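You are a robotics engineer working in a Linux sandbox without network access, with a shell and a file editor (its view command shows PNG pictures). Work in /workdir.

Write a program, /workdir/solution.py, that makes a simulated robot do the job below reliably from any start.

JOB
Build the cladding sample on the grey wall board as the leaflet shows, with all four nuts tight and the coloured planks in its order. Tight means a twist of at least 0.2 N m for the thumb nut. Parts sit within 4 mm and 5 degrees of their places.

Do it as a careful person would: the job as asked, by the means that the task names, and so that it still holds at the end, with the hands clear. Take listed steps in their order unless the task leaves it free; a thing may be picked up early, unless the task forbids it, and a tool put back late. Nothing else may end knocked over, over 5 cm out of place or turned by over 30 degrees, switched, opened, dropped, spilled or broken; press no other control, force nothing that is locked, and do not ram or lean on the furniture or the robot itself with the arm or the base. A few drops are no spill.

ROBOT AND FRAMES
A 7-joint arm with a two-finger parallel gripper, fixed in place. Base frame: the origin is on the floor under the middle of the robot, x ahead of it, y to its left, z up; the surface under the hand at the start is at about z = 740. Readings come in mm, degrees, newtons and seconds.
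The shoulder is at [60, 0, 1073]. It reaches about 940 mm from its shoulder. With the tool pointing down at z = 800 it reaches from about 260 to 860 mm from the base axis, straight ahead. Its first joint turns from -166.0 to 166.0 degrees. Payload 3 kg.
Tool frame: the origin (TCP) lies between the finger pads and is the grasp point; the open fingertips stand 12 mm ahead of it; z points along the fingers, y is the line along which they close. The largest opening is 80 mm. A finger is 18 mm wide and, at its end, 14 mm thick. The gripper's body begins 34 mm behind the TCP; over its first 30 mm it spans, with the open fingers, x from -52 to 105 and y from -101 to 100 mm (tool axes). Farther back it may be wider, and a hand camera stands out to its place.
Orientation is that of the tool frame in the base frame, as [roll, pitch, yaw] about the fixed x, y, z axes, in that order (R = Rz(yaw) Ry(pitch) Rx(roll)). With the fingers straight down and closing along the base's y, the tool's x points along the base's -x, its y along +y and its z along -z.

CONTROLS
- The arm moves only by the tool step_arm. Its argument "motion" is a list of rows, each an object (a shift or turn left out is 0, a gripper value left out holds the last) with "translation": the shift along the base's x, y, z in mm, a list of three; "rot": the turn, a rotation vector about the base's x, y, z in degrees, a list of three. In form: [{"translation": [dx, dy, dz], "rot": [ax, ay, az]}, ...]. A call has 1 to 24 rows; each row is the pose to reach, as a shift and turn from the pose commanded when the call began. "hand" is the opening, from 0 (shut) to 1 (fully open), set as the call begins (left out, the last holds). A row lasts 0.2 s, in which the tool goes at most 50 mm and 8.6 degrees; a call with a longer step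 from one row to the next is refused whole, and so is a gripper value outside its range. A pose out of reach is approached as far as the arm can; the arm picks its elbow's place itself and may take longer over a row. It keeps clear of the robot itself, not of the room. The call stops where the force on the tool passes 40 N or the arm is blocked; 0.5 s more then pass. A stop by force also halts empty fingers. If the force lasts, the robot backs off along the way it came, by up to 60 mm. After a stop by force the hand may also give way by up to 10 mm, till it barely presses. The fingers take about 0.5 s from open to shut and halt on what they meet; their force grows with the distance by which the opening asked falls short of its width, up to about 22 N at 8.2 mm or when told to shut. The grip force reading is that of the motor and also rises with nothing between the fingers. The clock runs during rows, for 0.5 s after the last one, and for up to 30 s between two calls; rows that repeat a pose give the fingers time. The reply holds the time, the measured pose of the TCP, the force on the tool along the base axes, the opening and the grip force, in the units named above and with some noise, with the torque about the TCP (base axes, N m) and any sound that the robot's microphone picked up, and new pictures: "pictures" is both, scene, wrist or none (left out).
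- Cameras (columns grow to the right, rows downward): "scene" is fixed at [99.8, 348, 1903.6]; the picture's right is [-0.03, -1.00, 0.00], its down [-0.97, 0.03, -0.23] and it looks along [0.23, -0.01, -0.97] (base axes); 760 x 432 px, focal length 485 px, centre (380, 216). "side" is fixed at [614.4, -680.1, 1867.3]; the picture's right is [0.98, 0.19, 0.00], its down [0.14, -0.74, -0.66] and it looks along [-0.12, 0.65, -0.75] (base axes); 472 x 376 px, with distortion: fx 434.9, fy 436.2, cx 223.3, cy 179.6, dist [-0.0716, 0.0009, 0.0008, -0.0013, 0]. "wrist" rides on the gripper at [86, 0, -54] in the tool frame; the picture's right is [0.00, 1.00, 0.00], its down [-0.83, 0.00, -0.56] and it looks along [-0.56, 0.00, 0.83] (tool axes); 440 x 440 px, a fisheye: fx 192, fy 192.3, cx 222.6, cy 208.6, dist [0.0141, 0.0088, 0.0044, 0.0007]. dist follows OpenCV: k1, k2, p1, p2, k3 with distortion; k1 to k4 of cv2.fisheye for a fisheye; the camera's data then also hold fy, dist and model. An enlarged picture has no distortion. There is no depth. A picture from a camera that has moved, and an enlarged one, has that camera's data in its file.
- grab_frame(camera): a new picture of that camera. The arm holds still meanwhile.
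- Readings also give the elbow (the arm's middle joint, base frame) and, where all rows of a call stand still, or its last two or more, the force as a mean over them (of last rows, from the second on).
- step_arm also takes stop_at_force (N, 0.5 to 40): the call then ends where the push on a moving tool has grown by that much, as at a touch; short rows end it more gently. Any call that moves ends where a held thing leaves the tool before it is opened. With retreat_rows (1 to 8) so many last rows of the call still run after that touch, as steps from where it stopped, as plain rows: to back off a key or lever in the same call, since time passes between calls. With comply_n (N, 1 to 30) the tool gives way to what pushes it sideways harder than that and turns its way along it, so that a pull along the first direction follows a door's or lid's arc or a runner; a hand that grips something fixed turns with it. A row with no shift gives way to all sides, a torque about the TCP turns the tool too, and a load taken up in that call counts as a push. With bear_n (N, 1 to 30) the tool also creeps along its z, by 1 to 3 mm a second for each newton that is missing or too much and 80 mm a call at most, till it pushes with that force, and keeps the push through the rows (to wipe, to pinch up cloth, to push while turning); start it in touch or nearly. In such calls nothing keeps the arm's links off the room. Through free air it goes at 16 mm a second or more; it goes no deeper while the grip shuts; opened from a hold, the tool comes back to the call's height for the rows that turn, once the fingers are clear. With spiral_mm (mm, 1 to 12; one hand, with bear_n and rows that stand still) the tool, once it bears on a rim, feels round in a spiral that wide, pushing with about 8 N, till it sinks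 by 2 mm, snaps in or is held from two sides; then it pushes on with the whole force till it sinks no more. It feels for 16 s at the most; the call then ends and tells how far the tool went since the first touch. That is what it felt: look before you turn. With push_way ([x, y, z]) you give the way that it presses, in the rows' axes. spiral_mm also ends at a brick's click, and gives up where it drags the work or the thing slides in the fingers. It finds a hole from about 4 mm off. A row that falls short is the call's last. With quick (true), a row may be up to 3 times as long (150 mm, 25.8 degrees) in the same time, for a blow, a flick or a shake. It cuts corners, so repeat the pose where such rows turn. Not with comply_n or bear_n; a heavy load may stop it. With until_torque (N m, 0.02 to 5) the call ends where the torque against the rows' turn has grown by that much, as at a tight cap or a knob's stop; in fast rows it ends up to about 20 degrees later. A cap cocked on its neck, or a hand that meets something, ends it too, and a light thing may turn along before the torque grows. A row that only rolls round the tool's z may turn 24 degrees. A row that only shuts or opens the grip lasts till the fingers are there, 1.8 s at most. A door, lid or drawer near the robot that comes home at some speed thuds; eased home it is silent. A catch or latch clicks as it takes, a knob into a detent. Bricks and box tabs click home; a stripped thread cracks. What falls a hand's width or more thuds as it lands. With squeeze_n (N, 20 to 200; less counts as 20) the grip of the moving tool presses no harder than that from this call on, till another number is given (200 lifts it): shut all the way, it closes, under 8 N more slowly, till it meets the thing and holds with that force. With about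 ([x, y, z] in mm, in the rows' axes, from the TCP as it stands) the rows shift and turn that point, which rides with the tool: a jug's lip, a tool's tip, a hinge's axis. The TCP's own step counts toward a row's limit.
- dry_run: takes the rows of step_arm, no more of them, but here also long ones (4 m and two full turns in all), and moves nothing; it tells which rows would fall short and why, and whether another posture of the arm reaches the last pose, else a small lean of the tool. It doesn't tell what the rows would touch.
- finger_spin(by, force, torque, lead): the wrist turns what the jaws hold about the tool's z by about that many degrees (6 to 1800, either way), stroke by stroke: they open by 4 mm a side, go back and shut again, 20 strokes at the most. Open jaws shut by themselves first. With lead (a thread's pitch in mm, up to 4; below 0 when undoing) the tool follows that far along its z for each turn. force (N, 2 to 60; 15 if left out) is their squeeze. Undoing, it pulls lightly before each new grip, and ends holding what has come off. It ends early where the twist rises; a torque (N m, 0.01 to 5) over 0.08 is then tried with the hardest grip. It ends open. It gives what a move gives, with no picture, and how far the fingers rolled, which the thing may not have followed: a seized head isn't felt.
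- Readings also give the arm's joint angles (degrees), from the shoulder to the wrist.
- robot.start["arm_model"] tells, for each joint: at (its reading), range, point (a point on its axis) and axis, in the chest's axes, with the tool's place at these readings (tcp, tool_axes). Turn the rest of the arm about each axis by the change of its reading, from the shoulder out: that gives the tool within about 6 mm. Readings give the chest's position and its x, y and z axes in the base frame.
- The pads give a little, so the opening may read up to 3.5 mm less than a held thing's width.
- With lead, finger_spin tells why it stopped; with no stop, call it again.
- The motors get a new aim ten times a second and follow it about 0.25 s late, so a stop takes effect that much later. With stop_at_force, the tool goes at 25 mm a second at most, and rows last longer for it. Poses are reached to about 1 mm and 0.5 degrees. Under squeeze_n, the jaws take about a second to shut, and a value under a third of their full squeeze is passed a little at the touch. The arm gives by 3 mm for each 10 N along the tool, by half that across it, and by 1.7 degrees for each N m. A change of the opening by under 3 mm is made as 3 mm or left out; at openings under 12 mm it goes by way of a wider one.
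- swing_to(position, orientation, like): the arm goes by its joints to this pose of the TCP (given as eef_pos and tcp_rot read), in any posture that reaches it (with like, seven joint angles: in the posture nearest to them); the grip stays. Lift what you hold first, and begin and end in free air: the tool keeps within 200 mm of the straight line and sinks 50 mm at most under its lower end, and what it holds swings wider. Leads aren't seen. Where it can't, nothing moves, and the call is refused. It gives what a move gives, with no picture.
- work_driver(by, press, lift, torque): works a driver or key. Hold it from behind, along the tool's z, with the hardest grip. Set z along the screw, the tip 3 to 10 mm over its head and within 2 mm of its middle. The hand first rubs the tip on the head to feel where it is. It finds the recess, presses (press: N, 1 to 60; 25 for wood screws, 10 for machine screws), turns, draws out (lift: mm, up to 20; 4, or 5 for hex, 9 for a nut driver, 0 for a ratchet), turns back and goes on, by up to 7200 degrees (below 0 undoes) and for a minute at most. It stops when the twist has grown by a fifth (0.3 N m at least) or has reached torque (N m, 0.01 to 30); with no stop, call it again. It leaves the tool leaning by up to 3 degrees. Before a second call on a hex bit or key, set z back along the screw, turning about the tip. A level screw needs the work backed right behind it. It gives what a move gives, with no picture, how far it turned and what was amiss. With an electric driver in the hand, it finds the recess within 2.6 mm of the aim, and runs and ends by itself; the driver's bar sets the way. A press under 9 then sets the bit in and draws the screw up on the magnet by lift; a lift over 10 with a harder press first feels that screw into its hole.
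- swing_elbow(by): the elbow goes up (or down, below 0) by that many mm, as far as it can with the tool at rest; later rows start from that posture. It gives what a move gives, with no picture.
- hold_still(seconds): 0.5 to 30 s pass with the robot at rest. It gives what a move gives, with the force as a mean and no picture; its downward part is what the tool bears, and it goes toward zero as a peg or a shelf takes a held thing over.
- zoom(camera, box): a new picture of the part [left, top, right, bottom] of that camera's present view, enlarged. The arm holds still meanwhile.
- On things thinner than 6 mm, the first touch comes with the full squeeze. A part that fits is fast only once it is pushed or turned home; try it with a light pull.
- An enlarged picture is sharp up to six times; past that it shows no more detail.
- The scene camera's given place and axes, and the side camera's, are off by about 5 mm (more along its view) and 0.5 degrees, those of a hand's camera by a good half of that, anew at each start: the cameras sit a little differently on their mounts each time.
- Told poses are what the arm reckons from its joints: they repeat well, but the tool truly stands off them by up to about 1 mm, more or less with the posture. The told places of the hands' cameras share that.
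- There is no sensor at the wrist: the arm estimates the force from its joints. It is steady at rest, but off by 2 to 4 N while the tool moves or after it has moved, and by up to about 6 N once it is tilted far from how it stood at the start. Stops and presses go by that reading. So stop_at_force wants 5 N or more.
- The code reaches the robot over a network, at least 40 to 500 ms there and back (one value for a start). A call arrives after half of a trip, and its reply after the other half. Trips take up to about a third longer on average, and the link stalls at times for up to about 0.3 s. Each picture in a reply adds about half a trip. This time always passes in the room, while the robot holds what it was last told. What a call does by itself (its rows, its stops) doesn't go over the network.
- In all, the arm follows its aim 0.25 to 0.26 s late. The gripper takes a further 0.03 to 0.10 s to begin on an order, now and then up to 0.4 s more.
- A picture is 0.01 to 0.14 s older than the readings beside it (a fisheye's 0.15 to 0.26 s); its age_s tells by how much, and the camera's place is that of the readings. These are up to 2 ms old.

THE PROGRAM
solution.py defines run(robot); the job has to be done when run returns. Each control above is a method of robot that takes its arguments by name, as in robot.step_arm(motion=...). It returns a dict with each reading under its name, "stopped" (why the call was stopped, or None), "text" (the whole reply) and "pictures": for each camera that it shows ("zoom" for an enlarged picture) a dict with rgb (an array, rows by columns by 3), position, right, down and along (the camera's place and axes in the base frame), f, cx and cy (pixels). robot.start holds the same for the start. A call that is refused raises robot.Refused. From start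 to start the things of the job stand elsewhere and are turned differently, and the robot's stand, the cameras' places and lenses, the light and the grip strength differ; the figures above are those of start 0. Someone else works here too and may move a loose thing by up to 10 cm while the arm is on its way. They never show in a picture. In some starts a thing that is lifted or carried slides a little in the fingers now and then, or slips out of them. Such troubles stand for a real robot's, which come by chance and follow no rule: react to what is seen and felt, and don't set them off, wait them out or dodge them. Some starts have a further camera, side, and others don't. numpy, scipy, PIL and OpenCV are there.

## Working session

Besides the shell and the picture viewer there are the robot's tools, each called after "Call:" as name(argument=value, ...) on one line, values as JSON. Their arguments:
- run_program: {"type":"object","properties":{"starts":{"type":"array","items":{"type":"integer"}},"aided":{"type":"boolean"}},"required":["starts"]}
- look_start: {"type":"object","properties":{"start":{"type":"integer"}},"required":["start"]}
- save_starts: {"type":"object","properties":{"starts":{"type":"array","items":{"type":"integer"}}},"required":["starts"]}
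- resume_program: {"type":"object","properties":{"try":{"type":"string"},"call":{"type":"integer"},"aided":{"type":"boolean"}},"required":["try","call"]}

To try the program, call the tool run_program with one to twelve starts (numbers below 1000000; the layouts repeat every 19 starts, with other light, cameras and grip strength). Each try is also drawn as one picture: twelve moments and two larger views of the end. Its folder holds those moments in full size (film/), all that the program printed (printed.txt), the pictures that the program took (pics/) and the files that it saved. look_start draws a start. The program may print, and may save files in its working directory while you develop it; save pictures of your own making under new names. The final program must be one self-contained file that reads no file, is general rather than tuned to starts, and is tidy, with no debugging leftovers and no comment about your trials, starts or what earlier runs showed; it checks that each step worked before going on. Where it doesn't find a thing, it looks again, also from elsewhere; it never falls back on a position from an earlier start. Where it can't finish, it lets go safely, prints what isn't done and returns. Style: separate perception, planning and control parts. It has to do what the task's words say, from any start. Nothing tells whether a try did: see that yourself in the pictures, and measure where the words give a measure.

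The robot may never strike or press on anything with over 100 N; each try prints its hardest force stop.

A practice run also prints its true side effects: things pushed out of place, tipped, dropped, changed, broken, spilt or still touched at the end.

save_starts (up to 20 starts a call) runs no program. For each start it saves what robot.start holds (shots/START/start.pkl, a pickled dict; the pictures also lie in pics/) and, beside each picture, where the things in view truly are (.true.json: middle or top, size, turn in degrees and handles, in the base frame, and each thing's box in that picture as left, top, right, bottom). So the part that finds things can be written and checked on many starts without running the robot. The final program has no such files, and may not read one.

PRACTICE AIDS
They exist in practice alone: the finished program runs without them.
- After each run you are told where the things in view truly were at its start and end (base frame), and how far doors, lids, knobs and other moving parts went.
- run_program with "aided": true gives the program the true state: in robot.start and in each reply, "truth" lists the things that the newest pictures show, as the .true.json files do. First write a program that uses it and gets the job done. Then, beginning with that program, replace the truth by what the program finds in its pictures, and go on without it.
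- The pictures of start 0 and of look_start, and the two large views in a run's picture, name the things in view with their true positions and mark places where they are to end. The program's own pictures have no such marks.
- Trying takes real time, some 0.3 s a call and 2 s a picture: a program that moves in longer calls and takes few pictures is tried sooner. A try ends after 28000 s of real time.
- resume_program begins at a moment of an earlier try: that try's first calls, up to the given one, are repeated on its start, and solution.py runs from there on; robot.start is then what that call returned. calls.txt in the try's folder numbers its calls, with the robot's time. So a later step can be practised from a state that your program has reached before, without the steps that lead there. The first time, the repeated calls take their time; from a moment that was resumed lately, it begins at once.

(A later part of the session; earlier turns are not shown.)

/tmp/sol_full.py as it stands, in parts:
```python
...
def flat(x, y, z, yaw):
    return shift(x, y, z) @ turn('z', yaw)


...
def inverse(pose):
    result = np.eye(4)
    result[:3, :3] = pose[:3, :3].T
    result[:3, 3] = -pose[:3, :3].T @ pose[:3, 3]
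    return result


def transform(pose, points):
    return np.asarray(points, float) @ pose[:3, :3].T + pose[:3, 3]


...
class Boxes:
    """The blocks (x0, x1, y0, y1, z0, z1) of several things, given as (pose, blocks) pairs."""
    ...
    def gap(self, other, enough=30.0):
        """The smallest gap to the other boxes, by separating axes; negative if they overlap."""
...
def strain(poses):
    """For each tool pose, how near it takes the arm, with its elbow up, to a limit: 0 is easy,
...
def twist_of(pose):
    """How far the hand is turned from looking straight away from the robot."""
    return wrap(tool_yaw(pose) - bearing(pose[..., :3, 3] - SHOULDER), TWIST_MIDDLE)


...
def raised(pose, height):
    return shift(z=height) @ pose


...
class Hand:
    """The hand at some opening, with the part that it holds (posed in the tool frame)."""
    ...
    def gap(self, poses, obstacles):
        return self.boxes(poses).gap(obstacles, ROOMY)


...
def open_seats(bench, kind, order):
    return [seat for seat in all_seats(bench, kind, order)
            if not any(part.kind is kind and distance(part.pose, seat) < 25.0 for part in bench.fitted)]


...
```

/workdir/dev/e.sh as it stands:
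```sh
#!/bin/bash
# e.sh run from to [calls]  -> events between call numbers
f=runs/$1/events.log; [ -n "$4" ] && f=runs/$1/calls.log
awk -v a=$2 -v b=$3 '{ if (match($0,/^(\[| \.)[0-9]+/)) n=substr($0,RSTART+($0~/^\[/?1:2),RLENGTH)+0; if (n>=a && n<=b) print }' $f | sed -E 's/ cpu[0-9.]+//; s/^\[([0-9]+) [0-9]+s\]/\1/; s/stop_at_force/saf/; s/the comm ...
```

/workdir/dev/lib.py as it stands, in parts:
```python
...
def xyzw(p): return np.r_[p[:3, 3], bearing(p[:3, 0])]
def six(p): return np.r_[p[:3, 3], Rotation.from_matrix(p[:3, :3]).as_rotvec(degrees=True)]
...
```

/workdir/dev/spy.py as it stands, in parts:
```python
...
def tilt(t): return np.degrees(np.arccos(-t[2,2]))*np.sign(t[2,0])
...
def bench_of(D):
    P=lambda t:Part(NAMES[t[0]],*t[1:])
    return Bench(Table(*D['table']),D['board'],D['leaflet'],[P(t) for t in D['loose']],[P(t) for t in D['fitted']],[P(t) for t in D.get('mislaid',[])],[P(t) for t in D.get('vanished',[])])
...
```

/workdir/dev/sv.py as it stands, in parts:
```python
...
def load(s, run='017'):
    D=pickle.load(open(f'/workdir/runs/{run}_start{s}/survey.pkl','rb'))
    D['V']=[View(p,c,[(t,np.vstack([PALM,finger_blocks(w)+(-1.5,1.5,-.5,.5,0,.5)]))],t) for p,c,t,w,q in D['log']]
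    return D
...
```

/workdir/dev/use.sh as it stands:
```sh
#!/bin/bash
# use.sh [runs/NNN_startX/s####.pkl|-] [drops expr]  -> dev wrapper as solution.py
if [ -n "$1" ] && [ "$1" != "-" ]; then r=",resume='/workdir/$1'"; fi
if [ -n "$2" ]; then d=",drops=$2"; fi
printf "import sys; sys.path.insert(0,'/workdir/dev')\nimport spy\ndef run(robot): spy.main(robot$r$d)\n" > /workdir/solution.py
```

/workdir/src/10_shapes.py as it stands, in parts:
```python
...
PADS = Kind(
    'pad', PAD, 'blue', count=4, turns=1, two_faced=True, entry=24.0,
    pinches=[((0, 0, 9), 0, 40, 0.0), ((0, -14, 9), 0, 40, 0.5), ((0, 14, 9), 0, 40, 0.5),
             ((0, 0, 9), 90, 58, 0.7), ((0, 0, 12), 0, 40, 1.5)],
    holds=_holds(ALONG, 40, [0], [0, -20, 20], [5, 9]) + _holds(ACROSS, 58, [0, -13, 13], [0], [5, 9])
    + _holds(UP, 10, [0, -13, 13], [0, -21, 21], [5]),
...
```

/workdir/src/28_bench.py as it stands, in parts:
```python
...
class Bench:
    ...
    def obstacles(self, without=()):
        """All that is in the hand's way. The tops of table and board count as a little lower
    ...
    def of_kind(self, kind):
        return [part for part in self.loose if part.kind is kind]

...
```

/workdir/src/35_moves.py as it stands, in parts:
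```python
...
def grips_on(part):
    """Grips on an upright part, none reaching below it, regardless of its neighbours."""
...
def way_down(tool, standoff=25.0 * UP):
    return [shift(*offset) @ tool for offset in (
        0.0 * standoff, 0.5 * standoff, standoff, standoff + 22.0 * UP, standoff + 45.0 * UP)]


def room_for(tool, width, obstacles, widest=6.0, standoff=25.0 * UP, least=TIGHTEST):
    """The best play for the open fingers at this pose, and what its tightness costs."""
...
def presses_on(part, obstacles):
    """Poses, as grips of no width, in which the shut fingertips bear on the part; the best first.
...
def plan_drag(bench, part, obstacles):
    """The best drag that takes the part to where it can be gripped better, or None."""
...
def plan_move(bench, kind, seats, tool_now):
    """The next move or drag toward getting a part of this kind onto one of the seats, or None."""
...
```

```bash
cd /workdir && dev/use.sh - && cat src/30_paths.py && cat src/28_bench.py
```

```text
# ======================================================================================
# Planning: reach, clearance and routes
# ======================================================================================

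SHOULDER = np.array([60.0, 0.0, 1073.0])
UPPER_ARM, FOREARM, FOREARM_KINK, WRIST_OFFSET, HAND_LENGTH = 326.6, 392.8, 12.1, 88.0, 207.0
TWIST_MIDDLE = 45.0
TURN_PER_ROW = 8.0
HIGHEST = 1080.0
ROOMY = 12.0


def _dot(first, second):
    return (first * second).sum(1, keepdims=True)


def _across(vectors, axes):
    return unit(vectors - _dot(vectors, axes) * axes)


def strain(poses):
    """For each tool pose, how near it takes the arm, with its elbow up, to a limit: 0 is easy,
    and above 1 is out of bounds. A nearly straight wrist cannot lean the tool sideways."""
    poses = np.reshape(poses, (-1, 4, 4))
    fingers, camera = poses[:, :3, 2], poses[:, :3, 0]
    flange = poses[:, :3, 3] - HAND_LENGTH * fingers - SHOULDER
    wrist = flange
    for _ in range(4):
        span = np.linalg.norm(wrist, axis=1, keepdims=True)
        ahead, above = unit(wrist), _across(UP[None], unit(wrist))
        cosine = (span ** 2 + FOREARM ** 2 - UPPER_ARM ** 2) / (2 * span * FOREARM)
        forearm_dip = np.degrees(np.arccos(np.clip(cosine, -1, 1))) + FOREARM_KINK
        tool_dip = np.degrees(np.arctan2(-_dot(fingers, above), _dot(fingers, ahead)))
        dip = np.radians(np.minimum(forearm_dip, tool_dip - 20.0))
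        inward = -_across(np.cos(dip) * ahead - np.sin(dip) * above, fingers)
        wrist = flange + WRIST_OFFSET * inward
    bend = tool_dip - forearm_dip
    lean = np.degrees(np.arcsin(np.abs(_dot(fingers, np.cross(ahead, above)))))
    twist = np.degrees(np.arctan2(_dot(np.cross(camera, inward), fingers), _dot(inward, camera)))
    radius = np.linalg.norm(poses[:, :2, 3] - SHOULDER[:2], axis=1, keepdims=True)
    wound = np.maximum(np.abs(wrap(twist - TWIST_MIDDLE)), np.abs(twist_of(poses) - TWIST_MIDDLE)[:, None])
    return np.max([0.0 * span, (span - 675.0) / 39.0, (300.0 - radius) / 55.0, -bend / 20.0,
                   (lean - 3.0) / (1.3 * np.maximum(bend, 0.0) + 5.0), (wound - 115.0) / 38.0], axis=0)[:, 0]


def twist_of(pose):
    """How far the hand is turned from looking straight away from the robot."""
    return wrap(tool_yaw(pose) - bearing(pose[..., :3, 3] - SHOULDER), TWIST_MIDDLE)


def between(start, end, step):
    """Poses on a straight line, turning the way round that the wrist's range allows."""
    yaws = [bearing(pose[:3, 3] - SHOULDER) + twist_of(pose) for pose in (start, end)]
    leans = [turn('z', -yaw) @ pose for yaw, pose in zip(yaws, (start, end))]
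    lean = rotation_between(*leans)
    angle = np.linalg.norm(lean + (yaws[1] - yaws[0]) * UP)
    count = int(max(1, np.ceil(distance(start, end) / step), np.ceil(angle / TURN_PER_ROW)))
    poses = []
    for part in np.arange(1, count + 1) / count:
        yaw = yaws[0] + part * (yaws[1] - yaws[0])
        axes = turn('z', yaw) @ nudge([0, 0, 0, *(part * lean)]) @ leans[0]
        poses.append(moved_to(axes, start[:3, 3] + part * (end[:3, 3] - start[:3, 3])))
    return poses


def nearest_on_path(path, pose):
    """The pose on the path that comes nearest to the given one."""
    options = []
    for start, end in zip(path, path[1:]):
        leg = np.r_[end[:3, 3] - start[:3, 3], rotation_between(start, end)]
        gone = np.r_[pose[:3, 3] - start[:3, 3], rotation_between(start, pose)]
        part = np.clip(gone @ leg / max(leg @ leg, 1e-9), 0.0, 1.0)
        axes = nudge([0, 0, 0, *(part * leg[3:])]) @ start
        options.append((np.linalg.norm(gone - part * leg),
                        moved_to(axes, start[:3, 3] + part * leg[:3])))
    return min(options, key=lambda option: option[0])[1]


def raised(pose, height):
    return shift(z=height) @ pose


@dataclass
class Hand:
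    """The hand at some opening, with the part that it holds (posed in the tool frame)."""

    opening: float
    held: Part = None

    @cached_property
    def blocks(self):
        return np.vstack([HAND_BODY, finger_blocks(self.opening)])

    def boxes(self, poses):
        placed = [(pose, self.blocks) for pose in poses]
        if self.held:
            placed += [(pose @ self.held.pose, self.held.kind.shape.hull) for pose in poses]
        return Boxes(placed)

    def lowest(self, poses):
        """The height of the empty hand's lowest point at each pose."""
        corners = np.vstack([block_corners(block) for block in self.blocks])
        return (poses[..., 2, :3] @ corners.T).min(-1) + poses[..., 2, 3]

    def gap(self, poses, obstacles):
        return self.boxes(poses).gap(obstacles, ROOMY)


def clear_above(pose, hand, obstacles, least):
    """The lowest pose, at least so far above the given one, that has room all round."""
    poses = [raised(pose, least + more) for more in range(0, 61, 10)]
    return max(poses, key=lambda option: min(hand.gap([option], obstacles), ROOMY - 2.0))


def _drawn_toward(pose, hub, most):
    offset = (hub - pose[:3, 3]) * (1, 1, 0)
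    return shift(*unit(offset) * min(most, np.linalg.norm(offset))) @ pose


def _eased(pose, height, hub, pull):
    """The pose at this height, drawn toward the hub, and upright if drawn at all."""
    position = _drawn_toward(raised(pose, height - pose[2, 3]), hub, pull)[:3, 3]
    return tool_pose(position, tool_yaw(pose)) if pull else moved_to(pose, position)


def plan_route(start, goal, hand, obstacles, hub):
    """The corners of a low way between two tool poses that keeps clear, or None."""
    needed = min(hand.gap([start, goal], obstacles), ROOMY) - 1.0
    allowed = max(1.0, strain([start, goal]).max() + 0.05)
    pulls = itertools.product((0, 130, 260, 600), repeat=2)
    detours = sorted(itertools.product((0, 15, 30, 50, 80, 120, 170, 230), pulls),
                     key=lambda detour: detour[0] + 0.15 * sum(detour[1]))
    routes = [[start, goal]]
    for rise, (out, back) in detours:
        height = min(max(start[2, 3], goal[2, 3]) + rise, HIGHEST + 10.0)
        stops = (start, 0), (start, out), (goal, back), (goal, 0)
        routes.append([start] + [_eased(pose, height, hub, pull) for pose, pull in stops] + [goal])
    for corners in routes:
        poses = [pose for a, b in zip(corners, corners[1:]) for pose in between(a, b, 22.0)]
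        if strain(poses).max() <= allowed and hand.gap(poses, obstacles) >= needed:
            return [b for a, b in zip(corners, corners[1:])
                    if distance(a, b) + angle_between(a, b) > 0.01] or [goal]
    return None


def vantage(pose, hand, obstacles, hub):
    """The pose itself, or the nearest toward the hub that the hand can take at ease."""
    poses = [_drawn_toward(pose, hub, pull) for pull in range(0, 700, 20)]
    return next((option for option, load in zip(poses, strain(poses))
                 if load < 0.7 and hand.gap([option], obstacles) >= ROOMY), poses[-1])


# ======================================================================================
# Perception: what is known about the bench
# ======================================================================================


@dataclass
class Bench:
    """The table and what is on it. The poses of fitted parts are in the board's frame. Mislaid
    parts lie somewhere near their poses; vanished ones were last seen at theirs."""

    table: Table
    board: np.ndarray = None
    leaflet: np.ndarray = None
    loose: list = field(default_factory=list)
    fitted: list = field(default_factory=list)
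    mislaid: list = field(default_factory=list)
    vanished: list = field(default_factory=list)

    @property
    def hub(self):
        """A point over the table with room all round, where the arm is at ease."""
        return SHOULDER + 450.0 * direction(bearing(self.table.pose[:3, 3] - SHOULDER))

    def footprints(self):
        foot = self.leaflet @ inverse(LEAFLET_LEAN) @ shift(y=50.0)
        return [Table(self.board, BOARD.blocks[0, [1, 3]]), Table(foot, np.array([210.0, 50.0]))]

    def assembly(self):
        return Group([(np.eye(4), BOARD)] + [(part.pose, part.kind.shape) for part in self.fitted])

    def fitted_solids(self):
        return [(self.board @ part.pose, part.kind.shape.hull) for part in self.fitted]

    def things(self):
        """All that is known to be on the table, as (pose, shape)."""
        return ([(self.board, BOARD), (self.leaflet, LEAFLET)]
                + [(self.board @ part.pose, part.kind.shape) for part in self.fitted]
                + [(part.pose, part.kind.shape) for part in self.loose])

    def fallen(self):
        return sorted((part for part in self.loose if not part.stands), key=lambda part: -part.middle[2])

    def screens(self):
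        """What hides the table from view."""
        fixed = [(self.board, BOARD.blocks), (self.leaflet, LEAFLET.hull)]
        return [solid for solid in fixed if solid[0] is not None] + self.fitted_solids()

    def obstacles(self, without=()):
        """All that is in the hand's way. The tops of table and board count as a little lower
        than they are, for the fingers must come close to them."""
        x, y = self.table.half
        walls = {(-1, 0): (-x - 200, -x + 8, -y - 900, y), (1, 0): (x - 8, x + 200, -y - 900, y),
                 (0, 1): (-x - 900, x + 900, y - 8, y + 200)}
        room = [(-x, x, -y, y, -200, -3)] + [(*walls[side], -200, 1200) for side in self.table.walls]
        placed = [(self.table.pose, np.array(room, float))]
        if self.board is not None:
            placed.append((self.board, np.vstack([BOARD.hull[0] - (0, 0, 0, 0, 0, 3), BOARD.hull[1:]])))
        if self.leaflet is not None:
            placed.append((self.leaflet, LEAFLET.hull + (-6, 6, 0, 6, 0, 3)))
        return Boxes(placed + self.fitted_solids()
                     + [part.solid for part in self.loose if part not in without])

    def of_kind(self, kind):
        return [part for part in self.loose if part.kind is kind]

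    def unfitted(self, kind):
        return kind.count - sum(part.kind is kind for part in self.fitted)

    def missing(self):
        return [kind for kind in KIT if len(self.of_kind(kind)) < self.unfitted(kind)]

    def forget(self, part):
        self.loose.remove(part)
        self.vanished.append(part)

    def mislay(self, part):
        self.loose = [other for other in self.loose if other is not part]
        self.mislaid.append(part)

    def doubt(self, part):
        """Ceases to count on a part that is posed in the board's frame."""
        self.fitted = [other for other in self.fitted if other is not part]
        self.mislay(Part(part.kind, self.board @ part.pose))

    def take_in(self, view):
        """Brings the parts that stand on the table up to date with a whole wrist picture."""
        overhead = Overhead(view, self.screens() + [part.solid for part in self.fallen()])
        for part in [part for part in self.loose if part.stands and _shows_gone(overhead, part)]:
            self.forget(part)
        seen = find_parts(overhead, self.table, [kind for kind in KIT if self.unfitted(kind)])
        for part in seen:
            rivals = [other for other in self.loose if other.stands and part.overlaps(other)]
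            if all(_outranks(overhead, part, rival) for rival in rivals):
                self.loose = [other for other in self.loose if other not in rivals] + [part]
        for kind in KIT:
            ranked = sorted(self.of_kind(kind),
                            key=lambda part: (part.stands, -part.match - 0.2 * (part in seen)))
            self.loose = [part for part in self.loose if part not in ranked[self.unfitted(kind):]]


def _body_points(part):
    stencil = upright_stencil(part.kind)
    return transform(part.pose @ inverse(stencil.rest), stencil.inside)


def _shows_gone(overhead, part):
    return overhead.is_near(part.middle) and overhead.share('table', _body_points(part)) > 0.45


def _outranks(overhead, part, rival):
    """Whether a new sighting is to replace an older one at the same place."""
    if overhead.share('table', _body_points(rival)) > overhead.share('table', _body_points(part)) + 0.08:
        return True
    return part.match * part.detail ** 0.5 > 0.85 * rival.match * rival.detail ** 0.5
```

Call:
run_program(starts=[88])

```text
start 88: the program ran to its end; ended at 1510 s after 849 calls; force stops 2, the hardest at 40 N; side effects: none; picture: runs/043_start88/film.png
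truly, at the start (base frame, mm): wall board middle [442.0, 438.0, 767.0], turned -41.0 degrees; thermal pad middle [303.0, 282.0, 745.0], turned -12.0 degrees; wall bracket middle [-13.0, 602.0, 764.0], turned 138.0 degrees; thermal pad middle [153.0, 494.0, 745.0], turned 155.0 degrees; wall bracket middle [88.0, 544.0, 764.0], turned 107.0 degrees; thermal pad middle [182.0, 800.0, 745.0], turned -147.0 degrees; wall bracket middle [44.0, 676.0, 764.0], turned 32.0 degrees; thermal pad middle [348.0, 725.0, 745.0], turned -20.0 degrees; wall bracket middle [231.0, 674.0, 764.0], turned 131.0 degrees; insulation slab middle [705.0, 36.0, 760.0], turned 39.0 degrees; carrier rail middle [279.0, 538.0, 752.0], turned 45.0 degrees; carrier rail middle [584.0, 310.0, 752.0], turned 48.0 degrees; white plank middle [677.0, 214.0, 750.0], turned -42.0 degrees; green plank middle [535.0, 62.0, 750.0], turned -53.0 degrees; red plank middle [808.0, 336.0, 750.0], turned -140.0 degrees; black plank middle [594.0, 119.0, 750.0], turned -52.0 degrees
truly, at the end (base frame, mm): wall board middle [440.0, 437.0, 767.0], turned -41.0 degrees; thermal pad middle [431.0, 564.0, 765.0], turned -41.0 degrees; wall bracket middle [558.0, 435.0, 794.0], turned -41.0 degrees; thermal pad middle [314.0, 430.0, 765.0], turned 139.0 degrees; wall bracket middle [458.0, 321.0, 794.0], turned 139.0 degrees; thermal pad middle [449.0, 311.0, 765.0], turned 139.0 degrees; wall bracket middle [422.0, 553.0, 794.0], turned -41.0 degrees; thermal pad middle [566.0, 446.0, 765.0], turned -41.0 degrees; wall bracket middle [322.0, 439.0, 794.0], turned 139.0 degrees; insulation slab middle [440.0, 438.0, 780.0], turned 139.0 degrees; carrier rail middle [470.0, 472.0, 822.0], turned 139.0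 degrees; carrier rail middle [410.0, 403.0, 822.0], turned 139.0 degrees; white plank middle [366.0, 502.0, 830.0], turned -131.0 degrees; green plank middle [415.0, 460.0, 830.0], turned -132.0 degrees; red plank middle [464.0, 417.0, 830.0], turned -131.0 degrees; black plank middle [515.0, 373.0, 830.0], turned 49.0 degrees
calls 849 real 2938 cpu 88
```

```bash
cd /workdir && cp dev/solution_042.py solution.py; tail -40 runs/043_start88/events.log | cut -c1-170; ls runs/043_start88/s*.pkl
```

```text
[796 1426s] inhand green plank d[0.4 0.0 1.2 -0.0 -0.2 -0.0] sup0.88 n232 cpu0.2
[796 1426s] board d[-0.4 0.0 -0.1 -0.0] sup0.94 n900 cpu0.3
[799 1432s] feel False off[0.3 -0.2 1.1] w47.6
[801 1435s] feel False off[-0.1 -0.6 -0.3] w52.6
[803 1437s] board d[0.2 0.1 -0.1 0.1] sup0.91 n900 cpu0.4
[803 1437s] onboard green plank d[0.2 -0.2 -0.0 0.0 0.0 -0.2] z60.0 sup0.94 n258
[803 1437s] ADVANCE red plank
[803 1437s] plan red plank seat c5.2 tilt-12 tw17 s0.25 w48 p6.0 at 808.6 336.3 740.0 40.3 465.4 416.1 820.0 49.0 cpu0.0
[805 1440s] take_in cpu0.2 missing []
[806 1440s] close red plank d[0.2 0.0 0.0 0.1] sup1.00 n262
[806 1440s] plan red plank seat c4.5 tilt-12 tw16 s0.25 w48 p6.0 at 808.6 336.1 740.0 40.2 465.4 416.1 820.0 49.0 cpu0.0
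[809 1447s] feel False off[-0.0 -0.0 -0.3] w59.7
[811 1450s] feel False off[-0.3 -0.1 -0.2] w47.6
[814 1455s] inhand red plank d[0.3 -0.0 0.8 0.0 4.1 -0.2] sup0.81 n252 cpu0.2
[814 1455s] board d[0.2 -0.1 -0.5 -0.2] sup0.90 n571 cpu0.4
[816 1460s] feel False off[-0.0 0.2 2.0] w47.6
[818 1464s] feel False off[-0.0 0.3 0.1] w51.9
[820 1465s] board d[-0.4 -0.2 -0.2 0.0] sup0.87 n900 cpu0.4
[820 1465s] onboard red plank d[-0.1 -0.3 0.0 0.0 0.0 -0.3] z60.0 sup0.89 n264
[820 1465s] ADVANCE black plank
[820 1465s] plan black plank seat c3.7 tilt-0 tw-64 s0.00 w48 p6.0 at 594.2 118.8 740.0 128.2 514.8 372.7 820.0 -131.1 cpu0.1
[823 1471s] take_in cpu0.2 missing []
[824 1471s] close black plank d[-0.1 -0.3 0.0 0.6] sup0.76 n258
[824 1471s] plan black plank seat c3.0 tilt-0 tw-64 s0.00 w48 p6.0 at 594.6 118.9 740.0 128.7 514.8 372.7 820.0 -131.1 cpu0.1
[827 1478s] feel False off[0.3 0.2 0.4] w59.7
[829 1480s] feel False off[0.5 0.2 0.3] w47.6
[834 1488s] inhand black plank d[-0.0 0.1 0.8 -0.0 -0.3 0.5] sup0.88 n232 cpu0.2
[834 1488s] board d[-0.3 -0.4 -0.1 0.2] sup0.81 n331 cpu0.4
[836 1493s] feel False off[0.4 -0.1 1.4] w47.6
[838 1496s] feel False off[0.5 -0.2 -0.5] w52.6
[840 1498s] board d[0.3 0.2 -0.1 -0.1] sup0.83 n893 cpu0.5
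[840 1498s] onboard black plank d[0.0 0.0 0.0 0.0 0.0 0.2] z60.0 sup0.95 n258
[842 1501s] board d[0.2 0.0 -0.3 -0.0] sup0.85 n900 cpu0.5
[842 1501s] onboard white plank d[-0.1 -0.2 0.0 0.0 0.0 0.1] z60.0 sup0.97 n312
[844 1503s] board d[-0.5 0.1 -0.1 -0.1] sup0.75 n900 cpu0.5
[844 1503s] onboard green plank d[0.3 0.7 0.0 0.0 0.0 -0.4] z60.0 sup0.94 n258
[846 1505s] board d[-0.1 -0.2 0.0 0.0] sup0.80 n900 cpu0.5
[846 1505s] onboard red plank d[-0.1 1.1 0.0 0.0 0.0 0.2] z60.0 sup0.99 n258
[848 1507s] board d[0.1 0.1 0.1 0.1] sup0.94 n900 cpu0.4
[848 1507s] onboard black plank d[-0.0 0.1 0.0 0.0 0.0 0.0] z60.0 sup0.94 n258
runs/043_start88/s0034.pkl
runs/043_start88/s0052.pkl
runs/043_start88/s0069.pkl
runs/043_start88/s0090.pkl
runs/043_start88/s0108.pkl
runs/043_start88/s0129.pkl
runs/043_start88/s0161.pkl
runs/043_start88/s0183.pkl
runs/043_start88/s0196.pkl
runs/043_start88/s0214.pkl
runs/043_start88/s0232.pkl
runs/043_start88/s0252.pkl
runs/043_start88/s0273.pkl
runs/043_start88/s0363.pkl
runs/043_start88/s0468.pkl
runs/043_start88/s0571.pkl
runs/043_start88/s0593.pkl
runs/043_start88/s0609.pkl
runs/043_start88/s0684.pkl
runs/043_start88/s0702.pkl
runs/043_start88/s0719.pkl
runs/043_start88/s0739.pkl
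runs/043_start88/s0756.pkl
runs/043_start88/s0767.pkl
runs/043_start88/s0785.pkl
runs/043_start88/s0803.pkl
runs/043_start88/s0820.pkl
```

```bash
cd /workdir && cmp solution.py dev/solution_042.py && echo same; dev/e.sh 043_start88 60 165 | grep -v "^[0-9]* feel\|board d" | cut -c1-150; grep -h "SETBACK\|bears\|firm 0.35" runs/043_start88/events.log | cut -c1-120; grep -n "stopped" runs/043_start88/calls.log | grep -v "until_torque\|stop_at_force" | cut -c1-220
```

```text
same
63 inhand pad d[-0.2 -0.1 -1.0 0.0 0.2 0.2] sup0.85 n149
69 onboard pad d[0.0 0.1 0.0 0.0 0.0 0.0] z0.0 sup0.91 n176
69 ADVANCE pad
69 plan pad seat c1.8 tilt-0 tw77 s0.00 w58 p6.0 at 153.5 494.4 740.0 155.9 316.1 428.7 760.0 139.5
74 take_in missing []
75 close pad d[0.2 -0.1 0.0 0.0] sup1.00 n185
75 plan pad seat c1.0 tilt-0 tw76 s0.00 w58 p6.0 at 153.5 494.5 740.0 155.5 316.1 428.7 760.0 139.5
83 inhand pad d[0.5 0.1 -0.2 0.0 0.3 -0.7] sup0.81 n160
90 onboard pad d[0.1 -0.5 0.0 0.0 0.0 -0.6] z0.0 sup0.93 n185
90 ADVANCE pad
90 plan pad seat c4.9 tilt-12 tw41 s0.94 w40 p6.0 at 182.0 799.8 740.0 -147.0 451.4 312.5 760.0 139.1
92 take_in missing []
93 close pad d[0.3 -0.4 0.0 0.2] sup0.89 n176
93 plan pad seat c4.0 tilt-12 tw41 s0.95 w40 p6.0 at 181.9 800.0 740.0 -146.8 451.4 312.5 760.0 139.1
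102 inhand pad d[0.3 -0.0 -0.3 0.0 -0.5 0.0] sup0.97 n150
108 onboard pad d[0.1 0.4 0.0 0.0 0.0 0.2] z0.0 sup0.94 n176
108 ADVANCE bracket
108 plan bracket seat c0.9 tilt-0 tw-34 s0.00 w40 p6.0 at 230.6 674.5 740.0 131.3 325.1 440.7 770.0 139.2
112 take_in missing []
113 close bracket d[0.3 -0.3 0.0 0.0] sup0.91 n305
113 plan bracket seat c0.1 tilt-0 tw-34 s0.00 w40 p6.0 at 230.7 674.6 740.0 131.3 325.1 440.7 770.0 139.2
121 inhand bracket d[-0.4 -0.0 0.8 -0.0 -1.2 0.0] sup0.91 n261
128 onboard bracket d[0.0 0.1 0.0 0.0 0.0 -0.3] z10.0 sup0.72 n293
129 onboard bracket d[0.0 0.0 0.0 0.0 0.0 -0.0] z10.0 sup0.78 n304
129 ADVANCE bracket
129 plan bracket seat c0.7 tilt-0 tw-68 s0.00 w40 p6.0 at 87.5 544.6 740.0 107.1 460.8 322.7 770.0 139.2
131 take_in missing []
132 close bracket d[0.2 -0.1 0.0 0.0] sup0.95 n305
132 plan bracket seat c0.1 tilt-0 tw-68 s0.00 w40 p6.0 at 87.3 544.5 740.0 106.9 460.8 322.7 770.0 139.2
140 inhand bracket d[0.4 -0.1 -0.2 -0.0 -1.2 -0.2] sup0.88 n257
147 onboard bracket d[-0.3 -0.1 -0.0 0.0 0.0 -0.1] z10.0 sup0.76 n285
148 onboard bracket d[-0.1 -0.0 0.0 0.0 0.0 -0.0] z10.0 sup0.77 n285
161 onboard bracket d[0.2 -0.0 -0.0 0.0 0.0 0.5] z10.0 sup0.74 n305
161 ADVANCE bracket
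161 plan bracket seat c1.9 tilt-0 tw31 s0.00 w40 p4.3 at 44.0 677.0 740.0 31.9 423.2 554.3 770.0 -40.8
165 take_in missing []
[196 313s] SETBACK the bracket slipped out of the fingers at -12.3 601.9 834.0 -0.0 0.1 138.4
[232 380s] SETBACK the bracket was left to settle at 43.9 621.0 754.1 19.7 -42.0 47.5
[356 614s] bears True yawleft85 z797.1
[360 622s] firm 0.35 True turned55
[461 811s] bears True yawleft48 z797.3
[465 818s] firm 0.35 True turned20
[564 1003s] bears True yawleft48 z797.4
[568 1010s] firm 0.35 True turned20
[593 1050s] SETBACK the hand was stopped while turning the nut
[677 1222s] bears True yawleft95 z796.9
[681 1230s] firm 0.35 True turned54
[767 1375s] SETBACK the green plank slipped out of the fingers at 534.9 62.0 744.0 -0.0 0.0 127.1
271: .196  24  p[32.1, 614.8, 886.9] w0.0 g23 F[-0.6, 0.3, -0.2] T0.07 q[84, 26, 8, 113, -4, 42, -49] stopped in row 6: the held thing left the tool; the commanded pose is  
755: .592  9 {'quick': True, 'hand': 0.0} p[444.2, 305.0, 801.9] w26.9 g30 F[-1.0, -1.8, 0.9] T-0.12 q[33, 21, 5, 138, -6, 21, -66] stopped in row 1: the force on the tool passed its limit at 40 N (the  
757:[593 1050s] SETBACK the hand was stopped while turning the nut
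```

```bash
cd /workdir && W=230 dev/e.sh 043_start88 576 630 calls | cut -c1-200; grep -n "passed its limit\|blocked" runs/043_start88/calls.log | cut -c1-400
```

```text
 .576  10 {'saf': 10.0} p[132.5, 414.5, 785.1] w39.4 g0 F[0.4, 0.1, 3.4] T-0.06 q[71, 17, 7, 151, -10, 12, -4]  
 .577  6 {'saf': 10.0} p[133.1, 414.7, 759.5] w39.4 g0 F[1.0, -0.8, 2.7] T0.08 q[73, 22, 5, 149, -12, 9, -2]  
577 feel False off[0.3 0.2 -0.3] w39.4
 .578  3 {'hand': 0.0} p[133.6, 414.5, 759.3] w26.1 g30 F[0.2, -0.9, 1.6] T0.06 q[73, 22, 4, 149, -12, 8, -2]  
 .579  3 {'saf': 20.0} p[133.0, 414.2, 771.6] w26.1 g30 F[0.6, -1.1, -1.9] T-0.12 q[72, 20, 5, 150, -11, 10, -2]  
579 feel False off[0.2 -0.3 -0.2] w26.1
 .580  2  p[133.0, 414.3, 784.7] w26.1 g30 F[0.8, -0.5, -0.8] T-0.01 q[71, 18, 7, 151, -10, 12, -3]  
 .581  13  p[445.4, 304.8, 823.3] w26.1 g30 F[-0.3, -0.6, 0.6] T0.00 q[30, 18, 7, 139, -6, 23, -66]  
582 inhand thumb nut d[-0.4 -0.0 -0.6 0.0 0.6 0.0] sup0.89 n135
582 board d[0.4 -0.2 -0.0 -0.0] sup0.85 n870
 .583  5 {'saf': 10.0} p[445.0, 305.2, 807.4] w26.1 g31 F[0.5, -0.7, 1.7] T0.08 q[32, 20, 5, 139, -4, 21, -68]  
 .584  4 {'saf': 7.0} p[445.1, 304.3, 800.8] w26.1 g30 F[-0.1, 0.9, 1.9] T0.16 q[32, 21, 5, 138, -4, 20, -68] stopped in row 4: the force on the tool changed by as much as was aske 
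 .585  1 {'saf': 7.0} p[445.1, 304.3, 800.8] w26.1 g30 F[-0.2, 0.9, 1.6] T0.16 q[32, 21, 5, 138, -4, 20, -68]  
585 feel False off[0.0 -0.2 -0.4] w26.1
 .586  15 {'bear_n': 6.0} p[444.6, 304.7, 800.4] w26.1 g30 F[0.1, -0.1, 4.5] T-0.08 q[56, 22, -15, 138, 15, 20, 29]  
 .587  3 {'hand': 0.4} p[444.5, 304.3, 799.1] w32.4 g0 F[0.5, 1.9, 0.8] T0.07 q[56, 22, -15, 138, 15, 20, 29]  
588 board d[0.3 0.8 0.0 -0.0] sup0.87 n511
588 onboard thumb nut d[0.5 -0.2 -1.0 0.0 0.0 -0.0] z21.0 sup0.93 n188
 .589  9 {'quick': True, 'hand': 0.4} p[445.3, 305.1, 802.8] w32.4 g0 F[0.0, -0.7, 0.4] T-0.01 q[32, 21, 5, 138, -6, 21, -66]  
 .590  9 {'quick': True, 'hand': 0.0} p[445.2, 304.6, 802.3] w26.9 g30 F[1.0, 1.5, 1.8] T0.07 q[55, 22, -15, 138, 16, 22, 29]  
 .591  9 {'quick': True, 'hand': 0.4} p[444.8, 305.2, 802.5] w32.0 g0 F[-1.5, -0.2, 0.5] T0.03 q[33, 21, 5, 138, -6, 21, -66]  
 .592  9 {'quick': True, 'hand': 0.0} p[444.2, 305.0, 801.9] w26.9 g30 F[-1.0, -1.8, 0.9] T-0.12 q[33, 21, 5, 138, -6, 21, -66] stopped in row 1: the force on the tool passed its limit at 40 N (the  
 .593  3 {'hand': 0.4} p[444.3, 305.0, 801.9] w32.4 g0 F[0.1, -1.2, 0.6] T-0.12 q[33, 21, 5, 138, -6, 21, -66]  
593 SETBACK the hand was stopped while turning the nut
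 .594  3 {'saf': 20.0} p[444.5, 304.9, 814.2] w32.4 g0 F[1.9, -0.9, -0.8] T-0.08 q[32, 19, 6, 139, -6, 23, -66]  
594 feel False off[0.3 -0.1 0.3] w32.4
 .595  4  p[444.2, 304.9, 871.5] w32.4 g0 F[0.9, -1.1, 0.1] T-0.07 q[31, 10, 7, 139, -3, 31, -68]  
 .596  9 {'hand': 1.0} p[390.1, 370.4, 1040.0] w80.0 g0 F[-0.1, -0.5, -0.1] T-0.10 q[36, -7, 12, 131, 2, 56, 2]  
 .598  5 {'hand': 1.0} p[453.0, 312.4, 929.5] w80.0 g0 F[0.7, -0.6, -0.1] T0.00 q[31, 4, 8, 136, -1, 39, -9]  
 .601  11 {'hand': 1.0} p[454.1, 300.1, 929.8] w80.0 g0 F[1.3, 2.0, -0.4] T0.00 q[33, 4, 4, 137, -1, 39, 70]  
 .604  21 {'hand': 1.0} p[439.4, 313.4, 929.6] w80.0 g0 F[2.5, -1.1, -0.5] T-0.01 q[27, 3, 12, 138, -1, 39, -88]  
 .607  9 {'hand': 1.0} p[435.8, 303.8, 929.7] w80.0 g0 F[2.6, 0.5, 0.1] T0.00 q[25, 2, 14, 140, -1, 38, -149]  
609 round at 445.6 305.2 740.0
609 FOUND thumb nut m0.93 mid[444.4 304.7 789.3] up[-0.0 0.0 10.0] stands False
609 take_in missing []
609 take_in missing []
609 ADVANCE thumb nut
609 rescue roll0 lay incl0 roll0 up[0.0 0.0 10.0]
609 plan thumb nut seat c0.0 tilt-0 tw-6 s0.00 w27 p6.0 at 444.4 304.7 780.8 -88.0 445.6 305.2 784.0 -70.8
 .610  21 {'hand': 0.49} p[445.2, 304.3, 870.7] w39.4 g0 F[1.0, -0.2, 1.1] T0.14 q[39, 10, -1, 139, 1, 30, 6]  
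611 rescue roll0 lay incl0 roll-0 up[0.0 0.0 10.0]
611 plan thumb nut seat c0.0 tilt-0 tw-30 s0.00 w27 p6.0 at 444.6 304.5 780.8 -81.9 445.6 305.2 784.0 -40.8
 .612  4 {'hand': 0.49} p[445.2, 304.5, 870.6] w39.4 g0 F[2.2, -0.1, 1.5] T0.11 q[42, 11, -3, 139, 1, 30, 30]  
613 rescue roll0 lay incl0 roll-0 up[0.0 0.0 10.0]
613 plan thumb nut seat c0.0 tilt-0 tw-35 s0.00 w27 p5.0 at 444.6 304.6 780.8 -86.2 445.6 305.2 784.0 -40.8
 .614  2 {'hand': 0.46} p[445.1, 304.5, 870.5] w36.3 g0 F[1.1, 0.7, 0.5] T0.15 q[42, 11, -4, 139, 1, 30, 34]  
 .615  15 {'hand': 0.4} p[444.9, 304.5, 872.0] w32.4 g0 F[1.9, -0.2, -0.1] T-0.01 q[28, 10, 10, 139, -3, 31, -68]  
 .616  10 {'saf': 10.0} p[444.4, 305.5, 827.7] w32.4 g0 F[2.4, -1.0, 2.2] T-0.04 q[29, 17, 9, 139, -6, 24, -65]  
 .617  6 {'saf': 10.0} p[444.8, 304.2, 803.0] w32.4 g0 F[2.1, -0.6, 1.8] T0.17 q[32, 21, 6, 138, -6, 21, -66]  
617 feel False off[0.2 -0.6 0.4] w32.4
 .618  3 {'hand': 0.0} p[444.3, 304.2, 803.0] w26.5 g30 F[0.5, -0.5, 1.4] T0.17 q[32, 21, 6, 138, -6, 21, -66]  
 .619  15 {'bear_n': 6.0} p[444.1, 304.3, 802.7] w26.5 g30 F[-1.2, 0.2, 7.2] T0.07 q[54, 21, -14, 138, 14, 21, 30]  
 .620  3 {'hand': 0.4} p[444.1, 304.3, 802.7] w31.6 g0 F[1.0, -0.7, 2.2] T0.09 q[54, 21, -14, 138, 14, 21, 30]  
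621 board d[-0.1 -0.5 -0.0 -0.1] sup0.85 n512
621 onboard thumb nut d[0.6 -0.2 -0.8 0.0 0.0 0.0] z20.0 sup0.91 n186
 .622  9 {'quick': True, 'hand': 0.4} p[444.8, 304.4, 799.7] w31.6 g0 F[1.5, 0.0, -0.7] T-0.04 q[28, 22, 8, 138, -10, 20, -63]  
 .623  9 {'quick': True, 'hand': 0.0} p[444.3, 304.4, 799.3] w26.1 g30 F[-0.5, 5.0, 0.3] T-0.15 q[53, 22, -13, 138, 13, 21, 32]  
 .624  9 {'quick': True, 'hand': 0.4} p[444.7, 304.3, 799.3] w32.4 g0 F[0.0, -0.7, 0.3] T0.09 q[29, 22, 8, 138, -8, 20, -64]  
 .625  9 {'quick': True, 'hand': 0.0} p[444.2, 304.6, 799.1] w26.9 g29 F[0.3, 1.9, 1.6] T-0.13 q[54, 22, -14, 138, 14, 21, 30]  
 .626  9 {'quick': True, 'hand': 0.4} p[444.7, 304.6, 798.9] w32.0 g0 F[1.5, 0.1, 1.2] T-0.07 q[28, 22, 9, 138, -9, 20, -63]  
 .627  9 {'quick': True, 'hand': 0.0} p[444.4, 304.6, 798.6] w26.9 g30 F[-0.6, 3.3, 0.3] T0.05 q[53, 22, -13, 138, 13, 21, 32]  
 .628  9 {'quick': True, 'hand': 0.4} p[444.8, 304.0, 798.1] w32.0 g0 F[0.8, -1.2, 0.8] T0.09 q[30, 22, 7, 138, -8, 20, -64]  
 .629  9 {'quick': True, 'hand': 0.0} p[444.0, 304.4, 798.0] w26.1 g30 F[-3.2, 1.3, 0.4] T-0.04 q[54, 22, -14, 138, 14, 21, 30]  
 .630  9 {'quick': True, 'hand': 0.4} p[444.8, 304.6, 798.3] w32.4 g0 F[0.9, 0.8, 0.3] T-0.11 q[29, 22, 8, 138, -9, 20, -63]  
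755: .592  9 {'quick': True, 'hand': 0.0} p[444.2, 305.0, 801.9] w26.9 g30 F[-1.0, -1.8, 0.9] T-0.12 q[33, 21, 5, 138, -6, 21, -66] stopped in row 1: the force on the tool passed its limit at 40 N (the  
988: .766  3 {'stop_at_force': 20.0} p[534.7, 60.8, 772.4] w41.3 g0 F[0.3, 0.3, -1.0] T-0.11 q[9, 24, -1, 140, 1, 16, 60] stopped in row 3: the force on the tool passed its limit at 40 N (the  
```

```bash
cd /workdir && cat > /tmp/p88.py <<'E'
import sys; sys.path.insert(0,'/workdir/dev')
from spy import *
import lib
D=pickle.load(open('/workdir/runs/043_start88/s0090.pkl','rb')); b=bench_of(D)
pad=b.of_kind(PADS)[0]; pad.pose=flat(436,764,740,-18)
print('leaflet',six(b.leaflet),'table',xyzw(b.table.pose),b.table.half,b.table.walls)
print('pad in table',xyzw(inverse(b.table.pose)@pad.pose),'in leaflet',transform(inverse(b.leaflet),pad.middle))
obs=b.obstacles(without=[pad])
print('gap of pad',Boxes([(raised(pad.pose,5),pad.kind.shape.hull)]).gap(obs))
for g in grips_on(pad): print('grip tilt %.0f tw %.0f s%.2f'%(tilt(g.tool),twist_of(g.tool),strain([g.tool])[0]),room_for(g.tool,g.width,obs),[round(Hand(g.width+6).gap([t],obs),1) for t in way_down(g.tool)])
P=presses_on(pad,obs); print(len(P))
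for p,pt in P[:8]: print('press',tilt(p.tool),twist_of(p.tool),strain([p.tool]),p.cost)
print(plan_drag(b,pad,obs)); print(plan_move(b,PADS,open_seats(b,PADS,None),D['arm'][3]))
E
python3 /tmp/p88.py; sed -n 206,300p src/10_shapes.py; grep -n "HAND_BODY = " -B8 -A12 src/10_shapes.py
```

```text
leaflet [586.83 551.89 740.    56.87 -23.15 -40.1 ] table [500. 480. 740. -45.] [561.61 345.95] [(0, 1), (-1, 0)]
pad in table [-246.07  155.56    0.     27.  ] in leaflet [-256.09   27.55  -37.72]
gap of pad 3.3112169799478295
grip tilt 24 tw 188 s0.88 (6.0, inf) [-59.3, -53.1, -46.8, -35.8, -24.3]
grip tilt -23 tw 8 s0.82 (6.0, inf) [-60.0, -53.8, -47.5, -36.5, -25.0]
grip tilt -32 tw 8 s0.42 (6.0, inf) [-54.1, -47.8, -41.6, -30.6, -19.1]
grip tilt 24 tw 188 s0.92 (6.0, inf) [-48.5, -42.2, -36.0, -25.0, -14.7]
grip tilt -23 tw 8 s0.47 (6.0, inf) [-49.2, -42.9, -36.7, -25.7, -14.2]
grip tilt -32 tw 8 s0.08 (6.0, inf) [-43.2, -37.0, -30.7, -19.7, -9.3]
grip tilt -32 tw 8 s0.76 (6.0, inf) [-65.0, -58.7, -52.5, -41.5, -30.0]
grip tilt 24 tw 188 s0.88 (6.0, inf) [-59.3, -53.1, -46.8, -35.8, -24.3]
grip tilt -23 tw 8 s0.82 (6.0, inf) [-60.0, -53.8, -47.5, -36.5, -25.0]
grip tilt -32 tw 8 s0.42 (6.0, inf) [-54.1, -47.8, -41.6, -30.6, -19.1]
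0
None
None
PLANK = Shape(
    blocks=[(-75, 75, -24, 24, 17, 20)]
    + [(-75, 75, y, y + 3, 4, 17) for y in (-24, 21)]
    + [(x0, x1, y, y + 3, 0, 4) for y in (-24, 21) for x0, x1 in _notched(150, (45,), 26)],
    hull=[(-75, 75, -24, 24, 0, 20)])

# The leaflet's frame lies under the middle of its lower edge, with y up the leaning sheet.
LEAFLET = Shape(blocks=[(-213, 213, 0, 305, -2, 0)], hull=[(-216, 216, -3, 310, -260, 2)],
                spacing=4.0)
LEAFLET_LEAN = turn('x', 60.0)
DRAWING_MIDDLE, DRAWING_HALF = np.array([153.0, 67.0, 0.0]), np.array([45.5, 38.0, 0.0])


@dataclass(eq=False)
class Kind:
    """A kind of part. It looks the same in so many turns about its z, and also upside down if it
    is two-faced. On its way down it meets its pins or notches at the entry height over its seat.
    A pinch is a point of the upright part for the fingertips, the bearing along which they close,
    the width there, and how much worse it is than the best pinch. The holds serve when it lies
    any other way: a point, the closing line and the width. A press is a point on which the fingers
    can bear to drag it. On a soft part they close only by its give; on others they are told to shut."""

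    name: str
    shape: Shape
    paint: str
    count: int = 1
    turns: int = 2
    two_faced: bool = False
    entry: float = 0.0
    pinches: tuple = ()
    holds: tuple = ()
    presses: tuple = ()
    give: float = 0.0

    @property
    def is_long(self):
        return self.shape.radius > 70.0


def _pinches_along(offsets, height, width):
    return [((side * x, 0, height), 90, width, 2.0 * x / offsets[-1])
            for x in offsets for side in ((-1, 1) if x else (1,))]


def _holds(line, width, xs, ys, zs):
    return [(point, line, width) for point in itertools.product(xs, ys, zs)]


WALL_BOARD = Kind('wall board', BOARD, 'grey')
PADS = Kind(
    'pad', PAD, 'blue', count=4, turns=1, two_faced=True, entry=24.0,
    pinches=[((0, 0, 9), 0, 40, 0.0), ((0, -14, 9), 0, 40, 0.5), ((0, 14, 9), 0, 40, 0.5),
             ((0, 0, 9), 90, 58, 0.7), ((0, 0, 12), 0, 40, 1.5)],
    holds=_holds(ALONG, 40, [0], [0, -20, 20], [5, 9]) + _holds(ACROSS, 58, [0, -13, 13], [0], [5, 9])
    + _holds(UP, 10, [0, -13, 13], [0, -21, 21], [5]),
    presses=list(itertools.product((-7, 0, 7), (-15, 0, 15), (10,))))
BRACKETS = Kind(
    'bracket', BRACKET, 'grey', count=4, turns=1, entry=14.0,
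    pinches=[((0, -19, 28), 0, 40, 0.0), ((0, -31, 37), 0, 40, 2.0)]
    + [((0, -30.5, 48), yaw, 6, 6.0) for yaw in range(0, 180, 15)],
    holds=_holds(ALONG, 40, [0], [-17.5], [6, 20, 32]) + _holds(ALONG, 40, [0], [-31], [38])
    + _holds(ALONG, 40, [0], [0, 17, 33], [2]) + _holds(ACROSS, 4, [-13, 13], [-17.5], [15, 20, 25])
    + _holds(ACROSS, 62, [-12, 0, 12], [11.5], [2]) + _holds(ACROSS, 27, [-12, 0, 12], [-29], [38])
    + _holds(UP, 4, [-12, 12], [12, 33], [2]),
    presses=list(itertools.product((-7, 0, 7), (12, 22, 32), (4,))))
NUTS = Kind(
    'thumb nut', NUT, 'brass', count=4, turns=12,
    pinches=[((0, 0, 15), yaw, 27, 0.0) for yaw in range(0, 180, 30)],
    holds=[((0, 0, 11.5), direction(yaw), 27) for yaw in range(0, 180, 15)] + [((0, 0, 8.5), UP, 17)],
    presses=[(0, 0, 17)])
SLABS = Kind(
    'slab', SLAB, 'yellow', two_faced=True, entry=34.0, give=7.0,
    pinches=_pinches_along((0, 25, 60, 100), 28, 52),
    holds=_holds(ACROSS, 52, [0, -30, 30, -85, 85], [0], [26])
    + _holds(UP, 40, [0, -30, 30, -85, 85], [-8, 8], [20]),
    presses=list(itertools.product((-85, -25, 25, 85), (-13, 0, 13), (40,))))
RAILS = Kind(
    'rail', RAIL, 'grey', count=2, entry=9.0,
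    pinches=_pinches_along((0, 33, 66, 105, 128), 17, 22),
    holds=_holds(ACROSS, 22, [0, -33, 33, -66, 66, -100, 100], [0], [10, 16])
    + _holds(UP, 24, [0, -33, 33, -66, 66, -100, 100], [-3, 3], [12]))
PLANKS = [Kind(
    f'{paint} plank', PLANK, paint, entry=14.0,
    pinches=_pinches_along((0, 20, 45, 62), 17, 48),
    holds=_holds(ACROSS, 48, [0, -25, 25, -62, 62], [0], [8, 15])
    + _holds(UP, 20, [0, -20, 20, -66, 66], [-15, 15], [10]),
    presses=list(itertools.product((-50, -25, 0, 25, 50), (-8, 0, 8), (20,))))
    for paint in ('white', 'green', 'red', 'black')]
KIT = [SLABS, *PLANKS, RAILS, BRACKETS, PADS, NUTS]


@dataclass(eq=False)
class Part:
    """A part at a pose, with how well it matched and the pixels per mm it was seen at."""

350-        self.points = np.vstack([np.linspace(start, end, 10) for start, end in lines])
351-        self.tangents = np.repeat(unit(lines[:, 1] - lines[:, 0]), 10, axis=0)
352-
353-    def outline(self, eye):
354-        return self.points, self.tangents
355-
356-
357-PALM = np.array([(-22, 22, -102, 102, -42, -34), (-32, 32, -103, 103, -100, -42)], float)
358:HAND_BODY = np.vstack([PALM, (-58, 108, -60, 60, -110, -41), (-60, 60, -60, 60, -290, -100)])
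359-
```

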